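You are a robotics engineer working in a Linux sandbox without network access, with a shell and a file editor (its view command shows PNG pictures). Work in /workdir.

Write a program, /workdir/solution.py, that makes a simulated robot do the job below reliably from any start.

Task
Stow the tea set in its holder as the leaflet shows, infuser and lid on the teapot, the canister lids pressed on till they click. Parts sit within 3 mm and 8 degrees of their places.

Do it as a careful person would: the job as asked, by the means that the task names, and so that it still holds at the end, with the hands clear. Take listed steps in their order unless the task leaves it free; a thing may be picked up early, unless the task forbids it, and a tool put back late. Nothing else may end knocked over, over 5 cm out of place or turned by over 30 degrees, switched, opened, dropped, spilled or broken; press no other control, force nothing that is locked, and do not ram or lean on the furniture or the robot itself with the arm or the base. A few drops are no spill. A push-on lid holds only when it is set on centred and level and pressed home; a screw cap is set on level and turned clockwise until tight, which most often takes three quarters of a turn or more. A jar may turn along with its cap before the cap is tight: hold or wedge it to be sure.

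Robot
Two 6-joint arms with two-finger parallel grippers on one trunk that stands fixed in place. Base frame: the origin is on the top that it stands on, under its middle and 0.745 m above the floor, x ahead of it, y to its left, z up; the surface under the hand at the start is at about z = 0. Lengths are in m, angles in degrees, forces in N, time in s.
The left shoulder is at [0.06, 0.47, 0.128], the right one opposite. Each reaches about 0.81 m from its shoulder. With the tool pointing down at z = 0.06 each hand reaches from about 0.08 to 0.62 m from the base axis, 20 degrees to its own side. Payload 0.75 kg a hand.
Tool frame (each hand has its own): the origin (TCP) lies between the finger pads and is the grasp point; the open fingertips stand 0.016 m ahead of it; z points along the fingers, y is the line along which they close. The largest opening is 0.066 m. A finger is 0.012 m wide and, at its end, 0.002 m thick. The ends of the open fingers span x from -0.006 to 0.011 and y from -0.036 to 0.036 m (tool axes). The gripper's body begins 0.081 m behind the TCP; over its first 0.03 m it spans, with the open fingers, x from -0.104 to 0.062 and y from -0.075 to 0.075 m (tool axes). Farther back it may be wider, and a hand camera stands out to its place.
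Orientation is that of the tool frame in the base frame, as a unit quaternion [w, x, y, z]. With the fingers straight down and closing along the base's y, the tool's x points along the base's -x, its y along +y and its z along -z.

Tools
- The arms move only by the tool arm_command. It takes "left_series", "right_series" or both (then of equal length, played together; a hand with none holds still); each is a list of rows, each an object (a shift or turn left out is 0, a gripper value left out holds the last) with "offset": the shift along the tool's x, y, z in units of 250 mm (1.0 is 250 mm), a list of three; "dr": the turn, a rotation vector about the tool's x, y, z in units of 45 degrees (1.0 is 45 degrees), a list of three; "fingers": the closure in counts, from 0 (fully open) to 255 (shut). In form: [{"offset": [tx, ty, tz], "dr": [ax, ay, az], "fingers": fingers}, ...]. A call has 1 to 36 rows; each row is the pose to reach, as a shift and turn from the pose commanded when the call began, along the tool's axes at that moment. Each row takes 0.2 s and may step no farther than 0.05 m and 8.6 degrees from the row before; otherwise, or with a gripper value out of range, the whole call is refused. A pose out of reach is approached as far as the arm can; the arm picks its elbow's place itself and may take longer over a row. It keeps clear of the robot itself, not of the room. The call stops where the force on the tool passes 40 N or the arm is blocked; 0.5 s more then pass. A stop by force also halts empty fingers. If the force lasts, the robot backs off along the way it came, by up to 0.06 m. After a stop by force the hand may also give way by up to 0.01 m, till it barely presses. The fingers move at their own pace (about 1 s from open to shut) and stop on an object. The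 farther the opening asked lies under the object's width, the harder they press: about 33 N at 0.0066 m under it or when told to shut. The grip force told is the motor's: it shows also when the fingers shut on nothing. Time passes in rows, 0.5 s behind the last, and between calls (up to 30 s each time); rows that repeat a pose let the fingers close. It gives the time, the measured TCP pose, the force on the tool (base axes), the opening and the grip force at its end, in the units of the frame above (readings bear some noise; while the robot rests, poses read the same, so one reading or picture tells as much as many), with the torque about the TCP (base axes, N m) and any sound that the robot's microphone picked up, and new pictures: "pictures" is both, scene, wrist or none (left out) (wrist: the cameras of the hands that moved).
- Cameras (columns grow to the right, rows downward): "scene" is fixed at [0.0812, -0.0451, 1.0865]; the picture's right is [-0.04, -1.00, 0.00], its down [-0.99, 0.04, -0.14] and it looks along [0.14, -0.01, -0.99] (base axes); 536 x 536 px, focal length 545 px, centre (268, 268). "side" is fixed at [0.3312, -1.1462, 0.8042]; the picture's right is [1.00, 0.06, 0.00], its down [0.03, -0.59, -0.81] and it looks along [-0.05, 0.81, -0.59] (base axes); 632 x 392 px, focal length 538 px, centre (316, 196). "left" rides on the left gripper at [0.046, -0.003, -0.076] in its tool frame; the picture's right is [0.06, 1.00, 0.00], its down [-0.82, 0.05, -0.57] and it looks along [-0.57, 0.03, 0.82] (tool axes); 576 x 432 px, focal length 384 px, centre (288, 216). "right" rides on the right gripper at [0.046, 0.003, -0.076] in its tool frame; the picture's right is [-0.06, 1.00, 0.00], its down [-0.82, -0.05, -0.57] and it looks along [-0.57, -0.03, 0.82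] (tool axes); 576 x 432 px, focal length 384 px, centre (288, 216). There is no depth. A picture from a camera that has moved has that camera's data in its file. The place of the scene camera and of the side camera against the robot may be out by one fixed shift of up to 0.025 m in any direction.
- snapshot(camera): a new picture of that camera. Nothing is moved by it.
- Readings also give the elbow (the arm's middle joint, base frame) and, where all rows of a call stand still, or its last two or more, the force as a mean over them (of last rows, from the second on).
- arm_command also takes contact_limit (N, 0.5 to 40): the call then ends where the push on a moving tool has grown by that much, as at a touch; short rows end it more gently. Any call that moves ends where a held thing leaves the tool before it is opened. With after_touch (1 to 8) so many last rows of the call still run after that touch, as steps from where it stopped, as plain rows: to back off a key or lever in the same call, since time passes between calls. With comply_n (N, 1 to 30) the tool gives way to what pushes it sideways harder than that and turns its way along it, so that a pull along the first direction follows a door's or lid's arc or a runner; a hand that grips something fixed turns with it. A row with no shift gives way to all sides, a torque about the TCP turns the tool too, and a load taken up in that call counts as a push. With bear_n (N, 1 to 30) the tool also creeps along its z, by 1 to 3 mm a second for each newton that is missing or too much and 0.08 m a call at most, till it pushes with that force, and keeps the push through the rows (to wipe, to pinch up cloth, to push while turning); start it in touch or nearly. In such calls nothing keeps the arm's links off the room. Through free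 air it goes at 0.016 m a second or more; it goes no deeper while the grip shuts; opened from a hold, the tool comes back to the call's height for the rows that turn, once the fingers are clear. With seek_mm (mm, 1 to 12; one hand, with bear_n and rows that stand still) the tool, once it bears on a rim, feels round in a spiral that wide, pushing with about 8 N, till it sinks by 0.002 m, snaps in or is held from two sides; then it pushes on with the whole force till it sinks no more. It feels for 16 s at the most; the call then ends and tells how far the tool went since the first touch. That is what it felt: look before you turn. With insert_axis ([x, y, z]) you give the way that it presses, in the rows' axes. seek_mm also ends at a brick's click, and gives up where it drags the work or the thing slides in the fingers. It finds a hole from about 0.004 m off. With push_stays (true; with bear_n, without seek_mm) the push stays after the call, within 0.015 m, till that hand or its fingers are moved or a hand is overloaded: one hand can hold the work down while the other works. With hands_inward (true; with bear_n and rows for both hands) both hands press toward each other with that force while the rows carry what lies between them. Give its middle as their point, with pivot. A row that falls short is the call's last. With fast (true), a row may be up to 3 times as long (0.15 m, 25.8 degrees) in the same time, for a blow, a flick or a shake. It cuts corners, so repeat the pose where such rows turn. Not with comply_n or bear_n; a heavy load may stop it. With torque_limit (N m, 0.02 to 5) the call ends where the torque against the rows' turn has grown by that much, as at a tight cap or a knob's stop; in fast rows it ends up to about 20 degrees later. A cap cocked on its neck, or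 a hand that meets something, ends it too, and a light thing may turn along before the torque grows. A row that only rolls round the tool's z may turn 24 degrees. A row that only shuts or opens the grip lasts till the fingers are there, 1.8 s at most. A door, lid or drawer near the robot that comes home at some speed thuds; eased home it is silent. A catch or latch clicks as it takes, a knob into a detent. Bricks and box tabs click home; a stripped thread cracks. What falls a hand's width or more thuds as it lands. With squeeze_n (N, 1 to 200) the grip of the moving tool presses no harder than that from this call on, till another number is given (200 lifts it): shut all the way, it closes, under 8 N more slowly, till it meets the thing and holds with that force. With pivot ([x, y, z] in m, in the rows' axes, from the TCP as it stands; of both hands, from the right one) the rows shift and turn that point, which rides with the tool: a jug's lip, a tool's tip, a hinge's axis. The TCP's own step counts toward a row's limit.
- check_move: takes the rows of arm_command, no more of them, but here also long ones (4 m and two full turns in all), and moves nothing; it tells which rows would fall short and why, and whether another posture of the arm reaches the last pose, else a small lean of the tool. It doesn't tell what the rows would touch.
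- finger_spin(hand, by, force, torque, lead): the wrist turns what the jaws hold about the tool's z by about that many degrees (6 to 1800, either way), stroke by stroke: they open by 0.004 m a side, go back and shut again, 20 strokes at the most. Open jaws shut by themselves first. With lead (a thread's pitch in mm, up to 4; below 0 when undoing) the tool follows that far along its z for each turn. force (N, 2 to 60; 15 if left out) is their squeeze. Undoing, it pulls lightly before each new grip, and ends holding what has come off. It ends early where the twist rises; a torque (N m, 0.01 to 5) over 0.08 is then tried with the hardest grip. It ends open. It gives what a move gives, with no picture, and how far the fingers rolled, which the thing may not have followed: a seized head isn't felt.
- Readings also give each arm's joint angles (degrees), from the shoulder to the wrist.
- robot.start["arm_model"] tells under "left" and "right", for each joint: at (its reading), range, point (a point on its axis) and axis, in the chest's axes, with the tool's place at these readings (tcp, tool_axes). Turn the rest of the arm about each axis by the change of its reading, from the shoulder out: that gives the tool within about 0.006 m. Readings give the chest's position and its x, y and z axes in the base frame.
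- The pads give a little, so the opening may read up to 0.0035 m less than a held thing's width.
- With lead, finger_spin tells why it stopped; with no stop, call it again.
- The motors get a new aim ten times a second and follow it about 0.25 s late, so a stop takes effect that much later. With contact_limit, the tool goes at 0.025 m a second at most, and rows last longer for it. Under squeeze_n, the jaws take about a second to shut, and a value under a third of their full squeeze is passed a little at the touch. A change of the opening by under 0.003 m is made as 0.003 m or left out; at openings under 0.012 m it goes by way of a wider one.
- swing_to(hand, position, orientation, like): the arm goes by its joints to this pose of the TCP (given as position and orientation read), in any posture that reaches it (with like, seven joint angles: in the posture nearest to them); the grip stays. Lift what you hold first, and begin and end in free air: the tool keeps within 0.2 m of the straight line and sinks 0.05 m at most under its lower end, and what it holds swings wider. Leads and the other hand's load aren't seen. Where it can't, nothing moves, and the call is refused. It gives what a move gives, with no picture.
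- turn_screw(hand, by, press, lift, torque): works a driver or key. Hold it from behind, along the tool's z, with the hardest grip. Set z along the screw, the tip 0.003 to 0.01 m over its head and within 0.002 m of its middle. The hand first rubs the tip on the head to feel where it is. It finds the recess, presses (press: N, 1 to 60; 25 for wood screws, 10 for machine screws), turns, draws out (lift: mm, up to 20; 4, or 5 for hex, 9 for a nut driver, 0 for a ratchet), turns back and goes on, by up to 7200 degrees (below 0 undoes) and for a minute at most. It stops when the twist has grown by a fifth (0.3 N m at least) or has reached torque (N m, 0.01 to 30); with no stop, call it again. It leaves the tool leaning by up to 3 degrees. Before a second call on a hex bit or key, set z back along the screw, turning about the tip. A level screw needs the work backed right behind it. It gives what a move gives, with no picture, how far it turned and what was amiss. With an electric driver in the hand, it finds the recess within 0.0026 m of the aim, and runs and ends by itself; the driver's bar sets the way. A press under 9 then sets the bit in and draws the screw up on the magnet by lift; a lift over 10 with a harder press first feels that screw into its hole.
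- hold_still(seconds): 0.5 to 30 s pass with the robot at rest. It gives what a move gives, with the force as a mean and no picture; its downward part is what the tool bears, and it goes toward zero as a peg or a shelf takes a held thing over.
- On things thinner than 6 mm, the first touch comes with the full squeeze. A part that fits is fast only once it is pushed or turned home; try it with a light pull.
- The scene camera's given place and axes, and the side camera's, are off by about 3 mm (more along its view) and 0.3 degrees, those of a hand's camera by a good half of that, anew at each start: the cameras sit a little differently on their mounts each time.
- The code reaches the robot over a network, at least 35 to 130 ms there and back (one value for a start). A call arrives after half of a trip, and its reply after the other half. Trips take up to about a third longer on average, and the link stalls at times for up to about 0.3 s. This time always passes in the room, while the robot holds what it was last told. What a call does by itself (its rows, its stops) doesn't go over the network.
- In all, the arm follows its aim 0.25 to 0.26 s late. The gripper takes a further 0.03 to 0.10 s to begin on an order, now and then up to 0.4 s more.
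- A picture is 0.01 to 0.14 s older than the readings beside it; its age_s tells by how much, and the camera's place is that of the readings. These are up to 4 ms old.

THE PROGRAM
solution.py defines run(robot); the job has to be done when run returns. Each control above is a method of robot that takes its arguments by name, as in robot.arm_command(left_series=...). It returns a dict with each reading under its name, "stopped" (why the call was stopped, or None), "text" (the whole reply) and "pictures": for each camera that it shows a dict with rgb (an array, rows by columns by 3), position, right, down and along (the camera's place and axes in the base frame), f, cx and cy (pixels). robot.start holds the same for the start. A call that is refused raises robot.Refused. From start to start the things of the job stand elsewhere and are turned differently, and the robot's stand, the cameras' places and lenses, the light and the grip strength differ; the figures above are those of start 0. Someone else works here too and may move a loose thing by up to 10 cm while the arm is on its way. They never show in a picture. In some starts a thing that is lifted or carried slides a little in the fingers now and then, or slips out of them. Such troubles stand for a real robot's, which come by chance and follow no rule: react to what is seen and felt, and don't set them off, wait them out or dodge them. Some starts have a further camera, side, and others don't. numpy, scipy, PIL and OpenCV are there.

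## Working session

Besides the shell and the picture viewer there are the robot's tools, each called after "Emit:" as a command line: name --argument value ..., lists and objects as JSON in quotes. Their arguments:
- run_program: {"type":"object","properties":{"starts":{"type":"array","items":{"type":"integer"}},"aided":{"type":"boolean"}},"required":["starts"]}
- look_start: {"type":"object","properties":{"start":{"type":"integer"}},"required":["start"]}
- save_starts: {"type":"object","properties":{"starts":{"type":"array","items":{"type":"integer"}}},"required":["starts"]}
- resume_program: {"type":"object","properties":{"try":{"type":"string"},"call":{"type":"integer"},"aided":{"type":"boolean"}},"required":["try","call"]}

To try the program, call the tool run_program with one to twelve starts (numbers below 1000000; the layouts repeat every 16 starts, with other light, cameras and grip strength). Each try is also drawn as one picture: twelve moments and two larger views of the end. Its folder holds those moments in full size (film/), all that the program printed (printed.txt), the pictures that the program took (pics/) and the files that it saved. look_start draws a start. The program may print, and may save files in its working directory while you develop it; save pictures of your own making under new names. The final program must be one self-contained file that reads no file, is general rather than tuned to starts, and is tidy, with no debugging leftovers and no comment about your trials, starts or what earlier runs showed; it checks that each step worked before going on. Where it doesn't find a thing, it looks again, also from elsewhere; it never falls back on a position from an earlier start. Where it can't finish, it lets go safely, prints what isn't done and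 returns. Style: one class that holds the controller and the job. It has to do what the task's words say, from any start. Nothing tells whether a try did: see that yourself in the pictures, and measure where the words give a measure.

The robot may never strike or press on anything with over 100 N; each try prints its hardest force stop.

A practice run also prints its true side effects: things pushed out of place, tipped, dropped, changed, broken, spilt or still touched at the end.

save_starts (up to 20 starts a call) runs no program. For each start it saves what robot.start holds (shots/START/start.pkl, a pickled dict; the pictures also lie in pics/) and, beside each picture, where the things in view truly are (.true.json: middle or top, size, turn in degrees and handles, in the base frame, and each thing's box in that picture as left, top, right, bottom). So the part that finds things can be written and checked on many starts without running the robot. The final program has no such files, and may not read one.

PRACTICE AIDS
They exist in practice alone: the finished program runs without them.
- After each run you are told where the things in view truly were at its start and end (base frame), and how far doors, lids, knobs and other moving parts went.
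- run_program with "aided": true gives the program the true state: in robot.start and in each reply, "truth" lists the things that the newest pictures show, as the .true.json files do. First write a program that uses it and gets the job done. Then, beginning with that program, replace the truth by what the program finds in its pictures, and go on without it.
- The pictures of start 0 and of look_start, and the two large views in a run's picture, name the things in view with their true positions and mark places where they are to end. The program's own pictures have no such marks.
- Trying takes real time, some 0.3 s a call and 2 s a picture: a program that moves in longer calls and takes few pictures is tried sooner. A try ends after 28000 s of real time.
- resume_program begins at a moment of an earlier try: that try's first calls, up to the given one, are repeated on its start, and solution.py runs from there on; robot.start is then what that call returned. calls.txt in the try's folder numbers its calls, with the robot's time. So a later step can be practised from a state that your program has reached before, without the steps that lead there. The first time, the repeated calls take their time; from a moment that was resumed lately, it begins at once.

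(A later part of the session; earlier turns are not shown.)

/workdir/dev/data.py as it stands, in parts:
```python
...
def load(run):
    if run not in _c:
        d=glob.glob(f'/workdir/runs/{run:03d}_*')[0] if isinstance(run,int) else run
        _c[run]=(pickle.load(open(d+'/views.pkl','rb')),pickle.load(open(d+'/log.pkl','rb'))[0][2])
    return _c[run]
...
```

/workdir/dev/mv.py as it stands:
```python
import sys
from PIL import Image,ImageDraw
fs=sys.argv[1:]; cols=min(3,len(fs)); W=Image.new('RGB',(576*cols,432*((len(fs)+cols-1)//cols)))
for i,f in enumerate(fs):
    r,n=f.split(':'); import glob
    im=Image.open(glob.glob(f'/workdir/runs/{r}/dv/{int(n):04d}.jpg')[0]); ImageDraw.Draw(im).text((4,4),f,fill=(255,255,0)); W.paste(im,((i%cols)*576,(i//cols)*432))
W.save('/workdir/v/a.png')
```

```bash
cd /workdir; grep -E "DROP|RESULT|EXAM|SETBACK|PLAN|#" runs/026_start29/dbg.txt | grep -v "hardest press.*N$" | sed 's/; the commanded pose.*//' | cut -c1-230 | head -90
```

```text
  67  129.2 ===== PLAN teapot [431.4  271.14  -0.15] left effort 0.5 lean 0  cpu 16
<<<<< RESULT teapot True
>>>>> DROP infuser on table tilt 77 [236.37 248.71  54.12]
 115  206.1 EXAMINED infuser [113, 115] ['[187. 191.  18.] t79 0.73/65', '[187. 191.  18.] t79 0.62/51'] {90: 116, 30: 51, 0: 46, 60: 54} TRUE [188. 192.  18.] t79
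 115  206.1 ===== PLAN infuser [191.88 172.76  14.46] left effort 16.9 lean 46 ASIDE [0.25 0.3 ] t0 hold 0 cpu 41
 134  249.1 ===== PLAN infuser [248.52 300.08   0.06] left effort 0.4 lean 0  cpu 41
<<<<< RESULT infuser True
>>>>> DROP teapot lid on table tilt 76 [246.03 245.91  57.38]
 180  316.3 EXAMINED teapot lid [178, 180] ['[265. 254.  13.] t1 0.82/42', '[266. 254.  13.] t2 0.82/40'] {0: 82, 180: 47, 30: 73} TRUE [266. 256.  13.] t0
 180  316.3 ===== PLAN teapot lid [265.01 254.11   0.  ] left effort 0.6 lean 10  cpu 51
<<<<< RESULT teapot lid True
>>>>> DROP pitcher on table tilt 80 [384.59 325.61  52.89]
 227  399.7 EXAMINED pitcher [225, 227] ['[308. 306.  24.] t91 0.73/43', '[307. 305.  27.] t89 0.71/42'] {90: 85, 0: 38, 60: 43, 30: 29} TRUE [309. 308.  24.] t91
 227  399.7 ===== PLAN pitcher [321.23 332.15  25.5 ] left effort 23.1 lean 32 ASIDE [0.17 0.08] t0 hold 0 cpu 82
 246  451.7 ===== PLAN pitcher [173.88  74.57   0.6 ] right effort 1.3 lean 10  cpu 86
 249  461.0 SETBACK the pitcher is turned otherwise than it seemed
 250  462.6 ===== PLAN pitcher [173.36  75.19  -0.35] right effort 0.5 lean 10  cpu 87
<<<<< RESULT pitcher True
 275  498.5 ===== PLAN gold canister [ 530.52 -274.96   -0.18] right effort 0.0 lean 0  cpu 89
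<<<<< RESULT gold canister True
>>>>> DROP gold lid on table tilt 87 [ 197.9  -255.84   57.92]
 318  570.5 EXAMINED gold lid [316, 318] ['[ 262. -260.   15.] t28 0.65/42', '[ 263. -260.   12.] t27 0.69/46'] {0: 87, 30: 89, 180: 79} 
 318  570.5 ===== PLAN gold lid [ 265.55 -257.84    6.12] right effort 5.6 lean 18 ASIDE [0.17 0.02] t0 hold 0 cpu 100
   # 325 arm_command stopped in row 3 (right hand): the force on the tool passed its limit at 47 N (the readings are from after the stop)
 325  586.0 SETBACK the right arm was stopped: stopped in row 3 (right hand): the force on the tool passed its limit at 47 N (the readings are from after the stop)
 327  588.8 SETBACK no hand can take the gold lid to its place
 332  626.7 EXAMINED gold lid [330, 332] ['[ 263. -260.   14.] t24 0.64/42', '[ 263. -260.   12.] t21 0.66/44'] {30: 86, 0: 85, 180: 72} 
 332  626.7 ===== PLAN gold lid [ 265.64 -259.4     5.59] right effort 8.1 lean 10 ASIDE [0.17 0.02] t0 hold 0 cpu 169
 341  645.5 SETBACK the fingers met something on their way to the gold lid
 342  647.5 ===== PLAN gold lid [ 260.4  -256.58   -3.82] right effort 10.0 lean 10  cpu 189
 351  680.6 SETBACK the fingers met something on their way to the gold lid
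 356  688.0 EXAMINED gold lid [354, 356] ['[ 262. -260.   13.] t21 0.65/42', '[ 263. -260.   13.] t19 0.70/47'] {0: 89, 150: 33, 30: 89, 180: 72} 
 356  688.0 ===== PLAN gold lid [ 264.6 -258.1    5.4] right effort 5.8 lean 10 ASIDE [0.17 0.02] t0 hold 0 cpu 196
   # 364 arm_command stopped in row 1 (right hand): the force on the tool passed its limit at 46 N (the readings are from after the stop)
 364  703.8 SETBACK the right arm was stopped: stopped in row 1 (right hand): the force on the tool passed its limit at 46 N (the readings are from after the stop)
 370  713.1 EXAMINED gold lid [368, 370] ['[ 255. -258.    3.] t23 0.64/42', '[ 257. -258.   11.] t17 0.71/48'] {30: 90, 180: 81, 0: 87} 
 370  713.1 ===== PLAN gold lid [ 257.96 -256.44   -0.71] right effort 6.7 lean 32  cpu 204
 396  756.9 SETBACK the gold lid does not sit right
 397  758.2 ===== PLAN gold lid [ 423.82 -125.62   58.19] right effort 0.0 lean 0  cpu 207
 438  818.5 SETBACK the gold lid does not sit right
 439  819.7 ===== PLAN gold lid [ 419.4  -124.12   62.  ] right effort 0.5 lean 0  cpu 212
 480  873.2 SETBACK the gold lid does not sit right
 481  874.4 ===== PLAN gold lid [ 420.84 -123.79   62.  ] right effort 0.6 lean 0  cpu 214
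 522  932.6 SETBACK the gold lid does not sit right
 523  933.8 ===== PLAN gold lid [ 421.55 -126.06   62.  ] right effort 1.8 lean 0  cpu 220
 562  990.2 SETBACK the gold lid does not sit right
<<<<< RESULT gold lid False
>>>>> DROP aroma cup on table tilt 97 [350.42 280.12  47.72]
 585 1035.1 EXAMINED aroma cup [583, 585] ['[319. 277.  16.] t90 0.81/62', '[319. 278.  17.] t89 0.86/68'] {90: 130, 120: 44, 150: 43, 60: 49} TRUE [320. 279.  16.] t88
 585 1035.1 ===== PLAN aroma cup 0 [333.4  257.04  16.07] left effort 26.1 lean 60 ASIDE [0.21 0.21] t0 hold 0 cpu 246
   # 594 arm_command stopped in row 5 (left hand): the held thing left the tool
 594 1068.1 SETBACK the left arm was stopped: stopped in row 5 (left hand): the held thing left the tool
 603 1091.2 EXAMINED aroma cup [601, 603] ['[319. 279.  16.] t89 0.87/41', '[319. 280.  16.] t88 0.87/69'] {90: 110, 150: 36, 120: 43, 60: 45} TRUE [320. 281.  16.] t88
 603 1091.2 ===== PLAN aroma cup 0 [332.98 258.66  15.39] left effort 30.2 lean 60 ASIDE [0.21 0.21] t0 hold 0 cpu 274
 622 1143.0 ===== PLAN aroma cup 0 [205.74 209.49  -0.48] left effort 0.0 lean 0  cpu 275
<<<<< RESULT aroma cup 0 True
>>>>> DROP aroma cup on table tilt 94 [ 347.49 -315.59   47.38]
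 669 1218.6 EXAMINED aroma cup [667, 669] ['[ 353. -318.   25.] t0 0.85/57', '[ 354. -317.   25.] t1 0.91/55'] {0: 112, 120: 19, 30: 66, 180: 41} TRUE [ 356. -316.   25.] t0
 669 1218.6 ===== PLAN aroma cup 2 [ 466.55 -213.76    0.16] right effort 0.3 lean 0  cpu 285
<<<<< RESULT aroma cup 2 True
>>>>> DROP tasting cup on table tilt 90 [300.88 284.93  60.41]
 713 1302.4 EXAMINED tasting cup [711, 713] ['[416. 156.  50.] t87 0.33/11', '[413. 156.  49.] t88 0.19/-4'] {120: 4, 90: 7, 60: 5, 30: 0} TRUE [455. 431.  23.] t86
 717 1315.5 EXAMINED tasting cup [715, 717] ['[264. 158.  23.] t85 0.30/2', '[264. 157.  23.] t85 0.28/1'] {60: 0, 120: 0, 90: 4, 180: 0, 30: 0} TRUE [ 64. 306.  18.] t0
 723 1334.7 EXAMINED tasting cup [721, 723] ['[286. 169.  43.] t85 0.24/-1', '[289. 165.  45.] t82 0.40/21'] {90: 20, 120: 8, 30: 0, 60: 3} TRUE [ 64. 306.  18.] t0
 735 1369.3 EXAMINED tasting cup [733, 735] ['[275. 205.  24.] t63 0.40/19', '[275. 208.  23.] t67 0.25/0'] {60: 19, 120: 6, 90: 19, 30: 4} TRUE [ 64. 306.  18.] t0
 747 1406.0 EXAMINED tasting cup [745, 747] ['[273. 163.  30.] t132 0.32/3', '[273. 163.  30.] t131 0.27/1'] {60: 0, 120: 4, 30: 0, 90: 2} TRUE [ 64. 306.  18.] t0
 753 1424.6 EXAMINED tasting cup [751, 753] ['[421. 265.  22.] t85 0.05/-11', '[421. 264.  23.] t85 0.05/-9'] {90: 0, 120: 0, 60: 0} TRUE [455. 431.  23.] t86
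 759 1443.3 EXAMINED tasting cup [757, 759] ['[464. 229.  30.] t133 0.15/-8', '[464. 228.  30.] t132 0.18/-4'] {90: 0, 120: 0, 180: 0} TRUE [455. 431.  23.] t86
 771 1485.5 EXAMINED tasting cup [769, 771] ['[374. 367.  23.] t87 0.07/-11', '[374. 367.  23.] t87 0.08/-8'] {60: 0, 120: 0, 90: 0} TRUE [455. 431.  23.] t86
 781 1514.1 EXAMINED tasting cup [779, 781] ['[314. 273.  23.] t86 0.07/-8', '[315. 273.  23.] t86 0.07/-9'] {60: 0, 90: 0, 180: 0, 120: 0} TRUE [455. 431.  23.] t86
   # 826 arm_command left hand out of reach, approached as far as the arm can: row 19 (row 19: the arm would meet the robot's body; short by 0.006 m and 4.0 degrees)
 826 1624.6 SETBACK the left arm was stopped: out of reach
   # 829 arm_command left hand out of reach, approached as far as the arm can: row 5 (row 5: the arm would meet the robot's body; short by 0.006 m and 1.0 degrees)
 829 1628.8 SETBACK the left arm was stopped: out of reach
   # 832 arm_command left hand out of reach, approached as far as the arm can: row 5 (row 5: the arm would meet the robot's body; short by 0.006 m and 0.0 degrees)
 832 1632.9 SETBACK the left arm was stopped: out of reach
   # 835 arm_command left hand out of reach, approached as far as the arm can: row 5 (row 5: the arm would meet the robot's body; short by 0.006 m and 0.0 degrees)
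 835 1637.0 SETBACK the left arm was stopped: out of reach
   # 838 arm_command left hand out of reach, approached as far as the arm can: row 5 (row 5: the arm would meet the robot's body; short by 0.006 m and 0.0 degrees)
 838 1641.2 SETBACK the left arm was stopped: out of reach
   # 841 arm_command left hand out of reach, approached as far as the arm can: row 5 (row 5: the arm would meet the robot's body; short by 0.006 m and 0.0 degrees)
 841 1645.4 SETBACK the left arm was stopped: out of reach
   # 844 arm_command left hand out of reach, approached as far as the arm can: row 5 (row 5: the arm would meet the robot's body; short by 0.006 m and 0.0 degrees)
 844 1649.5 SETBACK the left arm was stopped: out of reach
   # 847 arm_command left hand out of reach, approached as far as the arm can: row 4 (row 4: the arm would meet the robot's body; short by 0.003 m and 0.0 degrees)
 847 1653.6 SETBACK the left arm was stopped: out of reach
   # 850 arm_command left hand out of reach, approached as far as the arm can: row 5 (row 5: the arm would meet the robot's body; short by 0.006 m and 0.0 degrees)
 850 1657.7 SETBACK the left arm was stopped: out of reach
   # 853 arm_command left hand out of reach, approached as far as the arm can: row 5 (row 5: the arm would meet the robot's body; short by 0.006 m and 0.0 degrees)
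 853 1661.9 SETBACK the left arm was stopped: out of reach
```

```bash
cd /workdir; awk '$1>=705 && $1<=830 && /strays/' runs/026_start29/dbg.txt | cut -c1-200 | head -30; awk '($1>=585 && $1<=597) || ($1=="#" && $2>=585 && $2<=597)' runs/026_start29/dbg.txt | cut -c1-160; python - <<'E'
import pickle,numpy as np
L=pickle.load(open('/workdir/runs/026_start29/log.pkl','rb'))
for i in list(range(820,834)):
    n,kw,r=L[i]
    if 'left_joint angles' in r: print(i,n,r['left_joint angles'],r['left_position'],r['right_position'])
E
python dev/mv.py 026_start29:316 026_start29:318 026_start29:709 026_start29:711 026_start29:715 026_start29:749
```

```text
 709 1290.7 strays tasting cup ['[229. 172.  24.] t65 0.51/16', '[358. 163.  23.] t88 0.32/5', '[413. 156.  30.] t132 0.45/17'] TRUE [ 64. 306.  18.] t0
 719 1323.8 strays tasting cup ['[295. 169.  23.] t87 0.73/63', '[302. 101.  47.] t61 0.53/15'] TRUE [ 64. 306.  18.] t0
 725 1344.1 strays tasting cup ['[273. 215.  24.] t69 0.43/22', '[316. 136.  51.] t58 0.36/2'] TRUE [ 64. 306.  18.] t0
 727 1351.8 strays tasting cup [] 
 729 1356.3 strays tasting cup ['[269. 213.  24.] t63 0.41/19', '[291. 138.  40.] t37 0.39/13'] TRUE [ 64. 306.  18.] t0
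 731 1361.5 strays tasting cup ['[261. 205.  24.] t61 0.70/20'] TRUE [ 64. 306.  18.] t0
 737 1378.9 strays tasting cup ['[338. 170.  23.] t86 0.73/11'] TRUE [455. 431.  23.] t86
 739 1383.6 strays tasting cup ['[389. 163.  23.] t85 0.41/22', '[382. 161.  49.] t85 0.41/22'] TRUE [455. 431.  23.] t86
 741 1391.8 strays tasting cup ['[379. 148.  66.] t130 0.50/5'] TRUE [455. 431.  23.] t86
 743 1396.7 strays tasting cup ['[272. 174.  23.] t82 0.50/11', '[283. 197.  24.] t75 0.60/21'] TRUE [ 64. 306.  18.] t0
 749 1416.0 strays tasting cup ['[449. 275.  23.] t99 0.71/27'] TRUE [455. 431.  23.] t86
 755 1434.6 strays tasting cup ['[436. 240.  23.] t103 0.91/43'] TRUE [455. 431.  23.] t86
 761 1452.0 strays tasting cup [] 
 763 1457.5 strays tasting cup ['[313. 134.  44.] t70 0.36/6'] TRUE [160. -71.  18.] t0
 765 1463.5 strays tasting cup ['[423. 159.  23.] t89 0.37/12', '[286. 191.  23.] t88 0.59/7', '[401. 164.  48.] t90 0.34/12'] TRUE [455. 431.  23.] t86
 767 1474.0 strays tasting cup ['[228. 178.  24.] t61 0.32/9', '[393. 345.  24.] t75 0.71/26', '[306. 119.  54.] t132 0.00/-0'] TRUE [ 64. 306.  18.] t0
 773 1495.5 strays tasting cup [] 
 775 1498.7 strays tasting cup [] 
 777 1504.3 strays tasting cup ['[262. 173.  24.] t31 0.44/12', '[344. 265.  24.] t75 0.71/29'] TRUE [ 64. 306.  18.] t0
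 783 1522.4 strays tasting cup ['[361. 170.  24.] t32 0.35/3'] TRUE [455. 431.  23.] t86
 785 1528.1 strays tasting cup [] 
 787 1531.4 strays tasting cup [] 
 789 1536.3 strays tasting cup [] 
 791 1539.2 strays tasting cup [] 
 794 1547.1 strays tasting cup [] 
 796 1552.1 strays tasting cup [] 
 798 1555.2 strays tasting cup [] 
 800 1560.0 strays tasting cup [] 
 802 1563.4 strays tasting cup [] 
 804 1568.3 strays tasting cup [] 
 585 1035.1 EXAMINED aroma cup [583, 585] ['[319. 277.  16.] t90 0.81/62', '[319. 278.  17.] t89 0.86/68'] {90: 130, 120: 44, 150: 43, 60: 49} TRUE [320. 279.  
 585 1035.1 ===== PLAN aroma cup 0 [333.4  257.04  16.07] left effort 26.1 lean 60 ASIDE [0.21 0.21] t0 hold 0 cpu 246
 587 1059.0 thing sup 0.76 n 91 [ 0.78  0.55 -1.1  -0.02  0.88  0.  ] tilt 90.3
 590 1062.1 thing sup 0.76 n 93 [ 0.22 -0.01 -0.2  -0.29  0.66  0.  ] tilt 91.0
 590 1062.1 steer [-0.43  0.7  -0.95]
 593 1066.7 gripped aroma cup w 30.4 [ 0.96 -0.58  0.42  0.37  0.3   0.86]
   # 594 arm_command stopped in row 5 (left hand): the held thing left the tool; the commanded pose is now the measured one
 594 1068.1 SETBACK the left arm was stopped: stopped in row 5 (left hand): the held thing left the tool; the commanded pose is now the measured one
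821 arm_command [7.2, -5.7, 0.0, 84.6, -3.0, 99.9, -3.4] [0.3867, 0.4392, 0.291] [0.1667, -0.5724, 0.2024]
823 arm_command [7.1, -5.7, 0.0, 84.6, -3.0, 99.9, -3.4] [0.3867, 0.4393, 0.2911] [0.3897, -0.4348, 0.2882]
824 arm_command [22.2, -20.0, 0.0, 106.1, -9.2, 97.5, -58.3] [0.2942, 0.4088, 0.2539] [0.3901, -0.4347, 0.2887]
826 arm_command [19.5, -24.3, 0.0, 142.1, 5.8, 82.6, -164.2] [0.1729, 0.4088, 0.0998] [0.3909, -0.4343, 0.2895]
827 swing_to [19.5, -24.3, 0.0, 142.2, 5.8, 82.6, -164.2] [0.1726, 0.4088, 0.0994] [0.3909, -0.4342, 0.2896]
828 arm_command [19.5, -27.7, 0.0, 138.0, 5.7, 90.0, -162.6] [0.1718, 0.4093, 0.1306] [0.391, -0.4342, 0.2896]
829 arm_command [20.7, -24.1, 0.0, 142.2, 5.3, 83.6, -165.9] [0.1689, 0.4092, 0.1004] [0.3911, -0.4341, 0.2897]
830 swing_to [20.7, -24.1, 0.0, 142.2, 5.3, 83.5, -165.9] [0.1688, 0.4093, 0.1001] [0.3911, -0.4341, 0.2897]
831 arm_command [20.7, -27.3, 0.0, 138.0, 5.3, 90.8, -164.4] [0.1687, 0.4093, 0.1307] [0.3912, -0.4341, 0.2897]
832 arm_command [20.7, -24.1, 0.0, 142.1, 5.2, 83.8, -166.0] [0.1687, 0.4097, 0.1008] [0.3912, -0.434, 0.2897]
833 swing_to [20.7, -24.1, 0.0, 142.1, 5.2, 83.8, -166.0] [0.1685, 0.4098, 0.1004] [0.3913, -0.434, 0.2897]
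```

View /workdir/v/a.png

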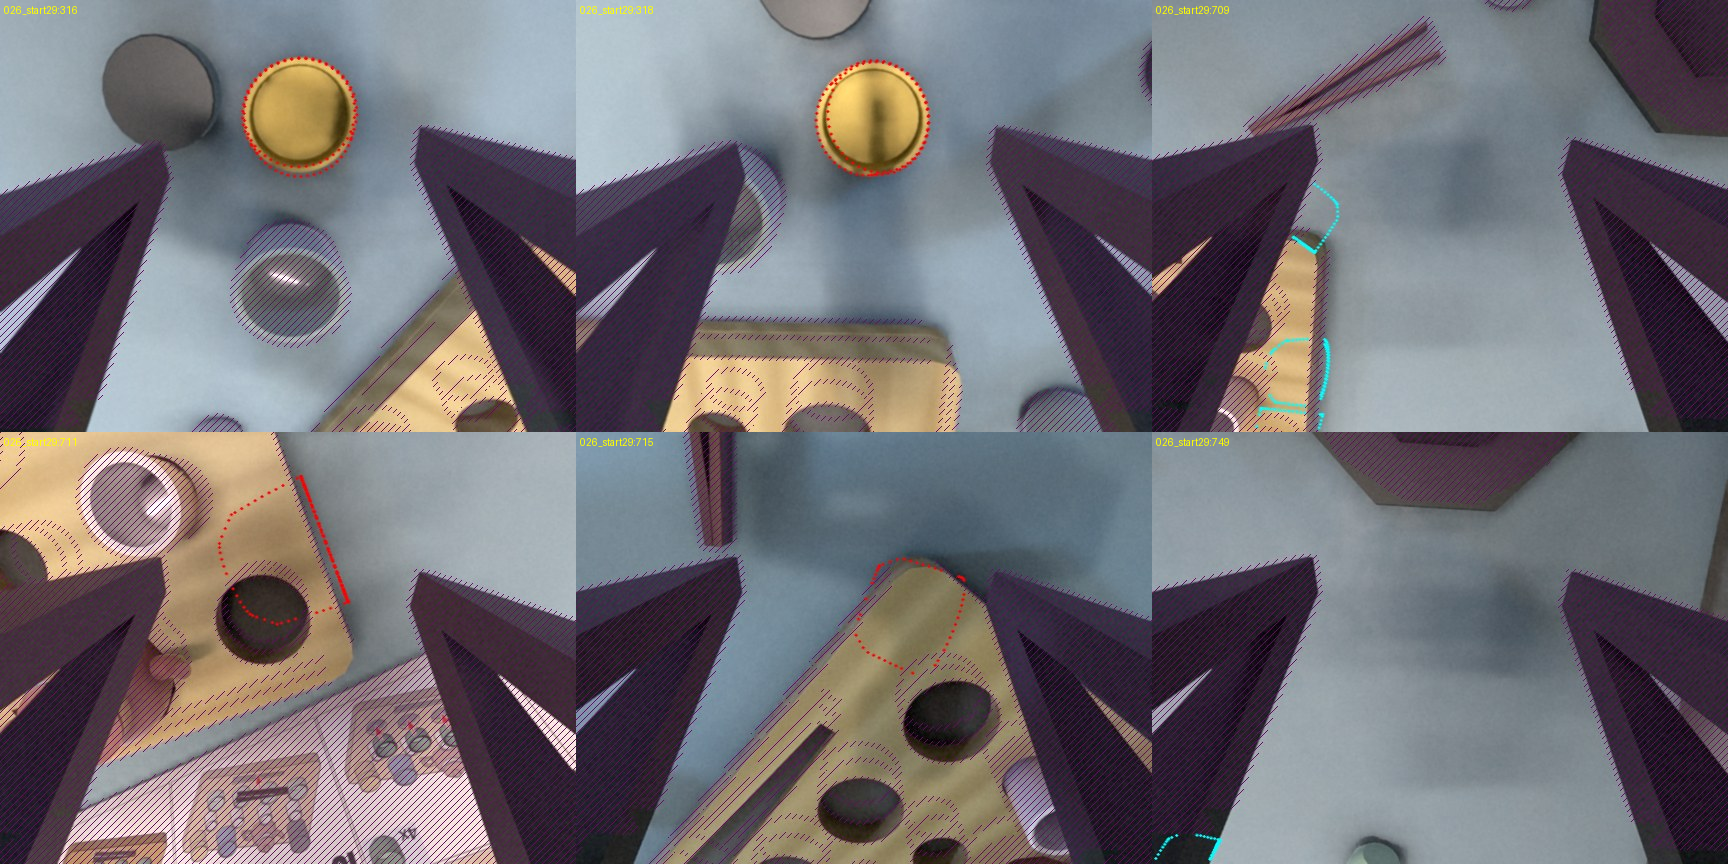

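```bash
cd /workdir; grep -E "DROP|RESULT|EXAM|SETBACK|PLAN" runs/026_start30/dbg.txt | sed 's/; the commanded pose.*//; s/(the readings.*//; s/stopped in row.*hand)://' | cut -c1-200 | head -100
```

```text
  56  106.4 ===== PLAN teapot [404.67 394.55  -0.48] left effort 0.6 lean 0  cpu 12
<<<<< RESULT teapot True
>>>>> DROP infuser on holder tilt 60 [334.22 109.24  76.43]
 101  190.8 EXAMINED infuser [99, 101] ['[247. 157.  46.] t79 0.68/39', '[249. 156.  46.] t80 0.15/-7'] {60: 11, 120: 7, 90: 33} TRUE [309.  78.  41.] t106
 105  205.9 EXAMINED infuser [103, 105] ['[302.  79.  38.] t89 0.50/16', '[302.  80.  39.] t92 0.50/28'] {60: 41, 30: 26, 90: 44} TRUE [309.  78.  41.] t106
 113  237.3 EXAMINED infuser [111, 113] ['[277.  76.  45.] t83 0.30/3', '[276.  74.  45.] t83 0.47/25'] {60: 20, 90: 28, 30: 11, 120: 6} TRUE [309.  78.  41.] t106
 121  268.2 EXAMINED infuser [119, 121] ['[305.  82.  43.] t63 0.41/17', '[306.  81.  43.] t65 0.44/20'] {60: 37, 0: 27, 90: 34, 30: 23} TRUE [309.  78.  41.] t106
 141  352.3 EXAMINED infuser [139, 141] ['[310. 156.  44.] t178 0.28/1', '[308. 157.  44.] t179 0.36/4'] {60: 0, 90: 0, 120: 0, 180: 5} TRUE [309.  78.  41.] t106
 147  372.0 EXAMINED infuser [145, 147] ['[314.  83.  43.] t85 0.40/17', '[314.  83.  43.] t82 0.50/26'] {60: 35, 90: 43, 120: 23} TRUE [309.  78.  41.] t106
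 219  541.5 EXAMINED infuser [217, 219] ['[283. 272.  52.] t131 0.25/-0', '[287. 274.  51.] t131 0.22/-2'] {90: 0, 120: 0} TRUE [309.  78.  41.] t106
 223  553.5 EXAMINED infuser [221, 223] ['[314.  84.  48.] t84 0.37/12', '[314.  83.  49.] t85 0.52/27'] {60: 33, 90: 39, 30: 29} TRUE [309.  78.  41.] t106
 228  571.8 EXAMINED infuser [226, 228] ['[ 202. -272.   27.] t131 0.09/-9', '[ 207. -273.   28.] t131 0.10/-8'] {90: 0, 60: 0, 120: 0} TRUE [309.  78.  41.] t106
 232  589.9 EXAMINED infuser [232] ['[ 655. -276.   23.] t39 0.57/44'] {90: 0, 120: 0, 150: 0, 30: 44} TRUE [309.  78.  41.] t106
 232  589.9 ===== PLAN infuser [ 643.39 -275.71    8.64] right effort 17.2 lean 67 ASIDE [0.1 0.1] t30 hold 1 cpu 215
 234  622.8 SETBACK the infuser is not where it was
 241  640.4 EXAMINED infuser [239, 241] ['[ 547. -166.   19.] t179 0.60/6', '[ 547. -166.   19.] t179 0.00/-0'] {150: 0, 90: 6, 180: 6, 60: 5, 30: 5, 120: 4} TRUE [309.  78.  41.] t106
 255  679.4 EXAMINED infuser [255] ['[620. -90.  29.] t133 0.29/3'] {90: 0, 120: 3, 150: 0, 60: 0} TRUE [309.  78.  41.] t106
 263  700.0 EXAMINED infuser [261, 263] ['[ 642. -410.   24.] t33 0.56/42', '[ 642. -410.   24.] t34 0.02/-31'] {90: 0, 60: 0, 120: 0, 30: 11, 180: 0} TRUE [309.  78.  41.] t106
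 339  878.7 EXAMINED infuser [337, 339] ['[ 372. -640.   20.] t91 0.22/-4', '[ 371. -642.   20.] t92 0.56/41'] {90: 37, 60: 4, 30: 0, 120: 0, 150: 0} TRUE [309.  78.  41.] t106
 343  892.4 EXAMINED infuser [341, 343] ['[ 548. -570.   19.] t90 0.60/48', '[ 551. -567.   18.] t91 0.39/19'] {60: 11, 120: 3, 180: 3, 90: 67} TRUE [309.  78.  41.] t106
 347  904.5 EXAMINED infuser [345, 347] ['[ 352. -613.   19.] t92 0.63/52', '[ 351. -614.   20.] t92 0.39/19'] {90: 71, 120: 1, 150: 0} TRUE [309.  78.  41.] t106
 354  932.1 EXAMINED infuser [351, 354] ['[ 70. 114.  19.] t180 0.03/-12', '[ 70. 114.  19.] t180 0.03/-14'] {90: 0, 120: 0, 180: 0} TRUE [309.  78.  41.] t106
 362  956.8 EXAMINED infuser [360, 362] ['[ 526. -557.   19.] t89 0.52/37', '[ 525. -557.   19.] t85 0.25/0'] {60: 3, 120: 6, 90: 37} TRUE [309.  78.  41.] t106
 366  970.5 EXAMINED infuser [364, 366] ['[ 465. -766.   21.] t59 0.41/22', '[ 463. -763.   19.] t57 0.18/-9'] {90: 6, 120: 2, 150: 5, 60: 13} TRUE [309.  78.  41.] t106
 367  980.3 SETBACK the right arm was stopped:  the force on the tool passed its limit at 49 N 
 370  985.0 SETBACK the right arm was stopped:  the force on the tool passed its limit at 54 N 
 373  989.5 SETBACK the right arm was stopped:  the force on the tool passed its limit at 49 N 
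 378  994.4 SETBACK the right arm was stopped:  the force on the tool passed its limit at 51 N 
 383 1000.0 SETBACK the right arm was stopped:  the force on the tool passed its limit at 50 N 
 388 1005.5 SETBACK the right arm was stopped:  the force on the tool passed its limit at 53 N 
 393 1011.0 SETBACK the right arm was stopped:  the force on the tool passed its limit at 46 N 
 398 1016.5 SETBACK the right arm was stopped:  the force on the tool passed its limit at 45 N 
 403 1022.0 SETBACK the right arm was stopped:  the force on the tool passed its limit at 47 N 
<<<<< RESULT infuser False
>>>>> DROP pitcher on holder tilt 86 [293.7    4.31  69.15]
 427 1080.2 EXAMINED pitcher [425, 427] ['[305. -29.  55.] t91 0.76/59', '[304. -27.  53.] t90 0.65/30'] {90: 89, 60: 33, 0: 29, 30: 28, 180: 21} TRUE [308. -30.  53.] t91
 427 1080.2 ===== PLAN pitcher [289.28  -1.97  54.58] right effort 20.0 lean 53 ASIDE [0.1  0.12] t0 hold 0 cpu 362
 447 1133.8 ===== PLAN pitcher [ 99.87 120.12   0.25] left effort 0.6 lean 0  cpu 364
<<<<< RESULT pitcher True
 474 1181.1 ===== PLAN gold canister [ 433.66 -158.57    0.01] right effort 0.5 lean 0  cpu 366
<<<<< RESULT gold canister True
>>>>> DROP gold lid on holder tilt 83 [238.45  55.7   84.6 ]
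 524 1271.3 EXAMINED gold lid [522, 524] ['[264.  78.  11.] t0 0.79/50', '[263.  78.  12.] t2 0.74/33'] {0: 83, 180: 62, 30: 70} 
 524 1271.3 SETBACK no hand can take the gold lid to its place
 529 1309.4 EXAMINED gold lid [527, 529] ['[264.  78.  28.] t1 0.77/40', '[261.  78.  28.] t2 0.80/41'] {0: 81, 30: 72, 180: 58} 
 529 1309.4 SETBACK no hand can take the gold lid to its place
 534 1348.1 EXAMINED gold lid [532, 534] ['[263.  78.  27.] t2 0.81/46', '[261.  78.  27.] t2 0.81/38'] {0: 84, 30: 68, 180: 64} 
 534 1348.1 SETBACK no hand can take the gold lid to its place
 539 1386.2 EXAMINED gold lid [537, 539] ['[264.  78.  27.] t2 0.83/49', '[261.  78.  27.] t2 0.79/37'] {0: 86, 30: 69, 180: 65} 
 539 1386.2 SETBACK no hand can take the gold lid to its place
 544 1424.2 EXAMINED gold lid [542, 544] ['[263.  78.  27.] t2 0.81/47', '[261.  78.  27.] t2 0.79/35'] {0: 83, 180: 57, 30: 67} 
 544 1424.2 SETBACK no hand can take the gold lid to its place
 549 1462.2 EXAMINED gold lid [547, 549] ['[263.  78.  27.] t3 0.80/46', '[261.  78.  27.] t2 0.81/38'] {0: 84, 30: 65, 180: 68} 
 549 1462.2 SETBACK no hand can take the gold lid to its place
 554 1500.3 EXAMINED gold lid [552, 554] ['[264.  78.  27.] t3 0.82/45', '[261.  78.  27.] t2 0.79/35'] {0: 81, 30: 65, 180: 58} 
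 554 1500.3 SETBACK no hand can take the gold lid to its place
 559 1538.3 EXAMINED gold lid [557, 559] ['[264.  78.  27.] t3 0.80/45', '[261.  78.  27.] t2 0.78/36'] {0: 81, 30: 68, 180: 56} 
 559 1538.3 SETBACK no hand can take the gold lid to its place
 564 1576.3 EXAMINED gold lid [562, 564] ['[263.  78.  27.] t2 0.79/45', '[261.  78.  27.] t3 0.82/39'] {0: 84, 30: 64, 180: 61} 
 564 1576.3 SETBACK no hand can take the gold lid to its place
 569 1614.4 EXAMINED gold lid [567, 569] ['[264.  78.  27.] t2 0.82/47', '[261.  78.  27.] t2 0.82/39'] {0: 86, 30: 70, 180: 62} 
 569 1614.4 SETBACK no hand can take the gold lid to its place
<<<<< RESULT gold lid False
>>>>> DROP aroma cup on table tilt 69 [325.2  322.73  49.31]
 590 1683.2 EXAMINED aroma cup [588, 590] ['[326. 366.  15.] t87 0.93/45', '[326. 365.  15.] t88 0.94/46'] {90: 91, 120: 34, 60: 42} TRUE [331. 363.  16.] t88
 590 1683.2 ===== PLAN aroma cup 0 [325.85 340.48  13.88] left effort 17.4 lean 46 ASIDE [0.17 0.17] t0 hold 0 cpu 994
 609 1734.8 ===== PLAN aroma cup 0 [102.59 208.08   0.16] left effort 0.0 lean 0  cpu 995
<<<<< RESULT aroma cup 0 True
>>>>> DROP aroma cup on table tilt 74 [346.11 356.72  46.26]
 652 1808.6 EXAMINED aroma cup [650, 652] ['[314. 344.  16.] t89 0.80/36', '[313. 344.  15.] t89 0.78/60'] {90: 96, 120: 35, 60: 38} TRUE [319. 342.  16.] t88
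 652 1808.6 ===== PLAN aroma cup 2 [336.02 355.08  15.11] left effort 21.2 lean 53 ASIDE [0.1  0.09] t0 hold 0 cpu 1028
 673 1866.6 ===== PLAN aroma cup 2 [96.8  90.03  0.28] left effort 0.0 lean 0  cpu 1029
<<<<< RESULT aroma cup 2 True
>>>>> DROP tasting cup on table tilt 61 [400.1  330.69  53.13]
 723 1947.9 EXAMINED tasting cup [721, 723] ['[397. 336.  18.] t1 0.89/65', '[396. 336.  18.] t0 0.94/70'] {0: 134, 30: 122} TRUE [401. 333.  18.] t0
 723 1947.9 ===== PLAN tasting cup 1 [236.64 496.11   0.05] left effort 0.0 lean 0  cpu 1042
<<<<< RESULT tasting cup 1 True
>>>>> DROP tasting cup on table tilt 68 [129.11 257.05  47.06]
 768 2023.7 EXAMINED tasting cup [766, 768] ['[138. 264.  19.] t0 0.77/53', '[139. 264.  19.] t0 0.81/57'] {0: 109, 30: 96, 180: 70} TRUE [142. 262.  18.] t0
 768 2023.7 ===== PLAN tasting cup 3 [138.65 264.33   0.  ] left effort 0.0 lean 0  cpu 1054
<<<<< RESULT tasting cup 3 True
>>>>> DROP tongs on holder tilt 58 [256.66 130.68  72.09]
 815 2110.4 EXAMINED tongs [813, 815] ['[260. 148.  34.] t90 0.93/38', '[260. 148.  35.] t90 0.91/38'] {90: 75, 0: 52} TRUE [263. 146.  38.] t90
 815 2110.4 SETBACK no hand can take the tongs to its place
 820 2136.5 EXAMINED tongs [818, 820] ['[259. 149.  36.] t91 0.93/39', '[258. 149.  37.] t91 0.94/39'] {90: 78, 0: 52} TRUE [263. 146.  38.] t90
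 820 2136.5 ===== PLAN tongs [262.56 155.8   36.17] left effort 21.6 lean 90 ASIDE [0.13 0.18] t30 hold 1 cpu 1097
 845 2187.6 EXAMINED tongs [843, 845] ['[133. 184.   8.] t3 0.89/118', '[135. 183.   8.] t6 0.90/81'] {0: 199, 90: 60} TRUE [135. 182.   8.] t180
 845 2187.6 ===== PLAN tongs [133.65 183.51   0.  ] left effort 1.7 lean 0  cpu 1107
 874 2242.0 SETBACK the tongs does not sit right
 875 2244.4 SETBACK no hand can take the tongs to its place
 880 2272.0 EXAMINED tongs [878, 880] ['[241. 122.  38.] t91 0.96/32', '[242. 121.  37.] t91 0.97/39'] {0: 32, 90: 71} TRUE [245. 119.  38.] t90
 880 2272.0 ===== PLAN tongs [249.   118.62  37.48] left effort 28.0 lean 90 ASIDE [0.13 0.18] t30 hold 1 cpu 1143
 904 2333.9 EXAMINED tongs [902, 904] ['[142. 185.   8.] t3 0.91/85', '[142. 185.   8.] t3 0.94/107'] {0: 192, 90: 56} TRUE [145. 182.   8.] t0
 904 2333.9 ===== PLAN tongs [142.15 184.76   0.  ] left effort 2.4 lean 0  cpu 1155
 928 2386.8 SETBACK the tongs has slid too far in the fingers
 943 2413.8 EXAMINED tongs [941, 943] ['[144. 260.   8.] t2 0.90/78', '[144. 260.   9.] t2 0.93/107'] {0: 184, 90: 52} TRUE [147. 257.   8.] t0
 943 2413.8 ===== PLAN tongs [144.24 260.26   0.  ] left effort 9.4 lean 10  cpu 1184
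 966 2480.5 SETBACK the tongs has slid too far in the fingers
 982 2509.7 EXAMINED tongs [980, 982] ['[148. 253.   9.] t2 0.92/83', '[149. 252.   7.] t3 0.93/125'] {0: 207, 90: 52} TRUE [153. 249.   8.] t0
 982 2509.7 ===== PLAN tongs [149.11 252.53   0.  ] left effort 7.6 lean 25  cpu 1198
```

```bash
cd /workdir; awk '($1>=845 && $1<=930) || ($1=="#" && $2>=845 && $2<=930)' runs/026_start30/dbg.txt | grep -v "hardest press.*N$" | cut -c1-170; python - <<'E'
import pickle,numpy as np
L=pickle.load(open('/workdir/runs/026_start30/log.pkl','rb'))
for i in list(range(364,372)):
    n,kw,r=L[i]
    if 'left_joint angles' in r: print(i,n,r['right_joint angles'],r['right_position'],r['right_force'])
E
python dev/mv.py 026_start30:103 026_start30:147 026_start30:232 026_start30:345 026_start30:527 026_start30:366
```

```text
 845 2187.6 EXAMINED tongs [843, 845] ['[133. 184.   8.] t3 0.89/118', '[135. 183.   8.] t6 0.90/81'] {0: 199, 90: 60} TRUE [135. 182.   8.] t180
 845 2187.6 ===== PLAN tongs [133.65 183.51   0.  ] left effort 1.7 lean 0  cpu 1107
 847 2197.9 holder sup 0.86 n 100 [ 0.3  -0.03  0.39  0.   -0.01 -0.05]
 849 2202.5 thing sup 0.87 n 132 [-0.28  0.21  1.42  0.   -0.06  0.31] tilt 0.1
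 852 2206.5 thing sup 0.88 n 112 [-0.    0.09 -0.2  -0.02  0.04  0.02] tilt 0.0
 852 2206.5 steer [-0.23  0.35 -0.51]
 855 2210.9 gripped tongs w 13.9 [-0.18 -0.35  0.66  0.3   0.02  0.9 ]
 857 2212.8 thing sup 0.82 n 104 [ 0.73 -0.07  1.07 -0.08  1.35 -0.1 ] tilt 1.1
 857 2212.8 thing sup 0.79 n 100 [ 0.26  0.05  0.   -0.02 -0.   -0.21] tilt 0.2
 859 2219.5 thing sup 0.83 n 100 [ 0.26  0.01  0.02 -0.21  0.26 -0.12] tilt 4.7
 859 2219.5 thing sup 0.78 n 101 [ 0.03  0.04 -0.01 -0.    0.01 -0.11] tilt 5.0
 861 2221.0 thing sup 0.82 n 103 [ 0.57  0.04 -0.14  0.04  0.25 -0.03] tilt 4.7
 861 2221.0 thing sup 0.80 n 102 [ 0.02  0.03 -0.01  0.02  0.01 -0.04] tilt 5.0
 862 2222.5 lowered to 11.0 [ 1.04  0.89 13.46 -0.04 -0.37  0.12] F [0.1, -0.1, 6.8] w 13.9
 862 2222.5 steer [0.98 0.78 2.09 1.09 1.   2.83]
 863 2223.5 steer [-0.18 -1.    2.03  0.22 -0.42  2.87]
 864 2224.5 steer [-0.97 -0.82  2.21 -0.79 -0.55  2.68]
 865 2225.5 steer [-0.67  0.87  2.56 -1.    0.47  2.36]
 866 2227.5 lowered to 1.0 [ 3.63  1.11 11.78  0.12 -1.29 -0.34] F [-3.8, 6.1, 21.2] w 13.9
 867 2229.1 laid [ 1.94  2.67 11.55  1.4   2.67 23.81] F [0.1, -0.8, 13.5] TRUE [ 2.27 -2.7  18.  ] yaw -1 tilt 170
 868 2231.3 lowered to -3.0 [ 3.4   1.31  2.66 -2.75 -4.98  0.41] F [-3.2, 2.3, 24.0] w 13.7
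 874 2242.0 holder None
 874 2242.0 thing sup 0.39 n 160 [-0.97 -2.18 -0.78 -4.75  4.11 -4.31] tilt 3.6
 874 2242.0 thing sup 0.47 n 179 [-1.95 -5.88 -9.45  7.03  5.7  -3.29] tilt 8.4
 874 2242.0 SEATED tongs [ 0.73 -2.17 -6.66  8.39  0.22 -2.52] tilt 8.4 TRUE [-16.34  -6.66   6.  ] yaw -12 tilt 90
 874 2242.0 SETBACK the tongs does not sit right
 875 2244.4 SETBACK no hand can take the tongs to its place
 880 2272.0 EXAMINED tongs [878, 880] ['[241. 122.  38.] t91 0.96/32', '[242. 121.  37.] t91 0.97/39'] {0: 32, 90: 71} TRUE [245. 119.  38.] t90
 880 2272.0 ===== PLAN tongs [249.   118.62  37.48] left effort 28.0 lean 90 ASIDE [0.13 0.18] t30 hold 1 cpu 1143
 882 2288.4 thing sup 0.96 n 106 [ 0.41  0.17 -0.12  0.27 -0.14 -1.49] tilt 91.5
 885 2292.3 thing sup 0.96 n 86 [ 0.16 -0.61 -0.07 -0.43 -0.04  1.17] tilt 91.0
 885 2292.3 steer [-0.86  0.47  0.76]
 888 2296.7 gripped tongs w 15.2 [ 0.74  0.65  0.08 -0.06  0.11 -0.55]
 890 2298.7 thing sup 0.95 n 62 [ 0.63 -0.02 -0.08  0.06 -0.15 -1.05] tilt 91.0
 890 2298.7 thing sup 0.91 n 62 [ 0.1  -0.57 -0.03 -0.01 -0.01  0.14] tilt 90.9
 892 2308.1 thing sup 0.97 n 63 [ 0.04 -0.16 -0.24  0.02 -0.25  0.44] tilt 30.5
 892 2308.1 thing sup 0.96 n 62 [ 0.05  0.71 -0.09 -0.03  0.02 -0.95] tilt 30.4
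 900 2326.9 stock left [('tongs', 141, 184, 113)] missing 0
 904 2333.9 EXAMINED tongs [902, 904] ['[142. 185.   8.] t3 0.91/85', '[142. 185.   8.] t3 0.94/107'] {0: 192, 90: 56} TRUE [145. 182.   8.] t0
 904 2333.9 ===== PLAN tongs [142.15 184.76   0.  ] left effort 2.4 lean 0  cpu 1155
 906 2348.2 holder sup 0.87 n 171 [-0.07 -0.13  0.11 -0.06  0.03 -0.07]
 908 2354.7 thing sup 0.81 n 137 [ 0.4   0.36 -0.07  0.    0.08 -0.12] tilt 0.1
 911 2358.7 thing sup 0.78 n 104 [-0.46  0.35 -0.   -0.01 -0.06  0.09] tilt 0.0
 911 2358.7 steer [-0.13 -0.25 -1.18]
 914 2363.1 gripped tongs w 14.2 [ 0.1  -0.32  0.54 -0.02  0.08  0.35]
 916 2364.9 thing sup 0.78 n 98 [-0.42 -0.33  0.09  0.2   0.02 -0.16] tilt 0.3
 916 2364.9 thing sup 0.79 n 98 [-0.4  -0.38  0.02  0.    0.03 -0.16] tilt 0.2
 918 2374.3 thing sup 0.83 n 98 [-0.74  0.29  1.03  0.33 -1.41  0.12] tilt 6.4
 918 2374.3 thing sup 0.75 n 98 [-0.07 -0.07  0.    0.03  0.   -0.1 ] tilt 5.0
 920 2375.8 thing sup 0.83 n 98 [-0.77  0.44  1.03  0.6  -1.52  0.21] tilt 6.6
 920 2375.8 thing sup 0.77 n 98 [-0.02  0.02 -0.    0.03  0.   -0.02] tilt 5.0
 921 2377.2 lowered to 11.0 [ 1.06  1.13 12.64  0.01 -0.35  0.14] F [0.3, 0.7, 4.6] w 14.2
 921 2377.2 steer [0.99 1.   1.33 1.13 1.25 1.96]
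 922 2378.2 steer [-1.42 -1.36  1.45 -0.29 -0.    2.02]
 923 2379.4 steer [-0.34  0.08  1.66 -0.25  0.2   1.78]
 924 2381.2 lowered to 1.0 [ 3.03  0.59 10.59 -0.16 -0.74 -0.18] F [-2.5, 5.9, 17.1] w 14.2
 925 2382.8 laid [ 2.25  1.16 10.89  1.79  0.23 22.12] F [-0.4, -1.3, 9.8] TRUE [ 0.97 -0.88 17.  ] yaw -1 tilt 9
 926 2385.0 lowered to -3.0 [ 5.41 -0.51  7.67 -2.76 -5.41 -0.04] F [-3.4, 3.8, 27.8] w 14.2
 928 2386.8 thing sup 0.76 n 99 [-2.34 -0.51  5.63 -0.43 -3.79  0.24] tilt 7.9
 928 2386.8 thing sup 0.42 n 96 [ 0.04  2.05 -0.   -0.01 -0.   -1.34] tilt 4.1
 928 2386.8 SETBACK the tongs has slid too far in the fingers
365 arm_command [-41.1, 33.4, 0.0, 65.5, 6.5, 87.3, 46.8] [0.4438, -0.7754, 0.1017] [-0.3, 1.3, 0.3]
367 arm_command [-28.2, 29.1, 0.0, 74.8, -6.7, 60.1, 12.4] [0.5302, -0.7454, 0.0985] [-2.9, 1.5, -0.1]
368 swing_to [-28.2, 29.6, 0.0, 74.9, -6.8, 60.2, 12.6] [0.5291, -0.7454, 0.0934] [-0.8, -0.1, 0.3]
369 arm_command [-28.2, 28.9, 0.0, 69.9, -6.6, 67.1, 12.2] [0.5284, -0.7453, 0.1236] [-0.6, 0.0, -1.5]
370 arm_command [-27.1, 27.6, 0.0, 75.3, -6.1, 56.0, 7.4] [0.5475, -0.7385, 0.1142] [-1.9, 1.7, -1.3]
371 swing_to [-27.1, 27.7, 0.0, 75.3, -6.1, 56.1, 7.4] [0.5471, -0.7386, 0.1133] [-0.4, 0.5, 5.7]
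```

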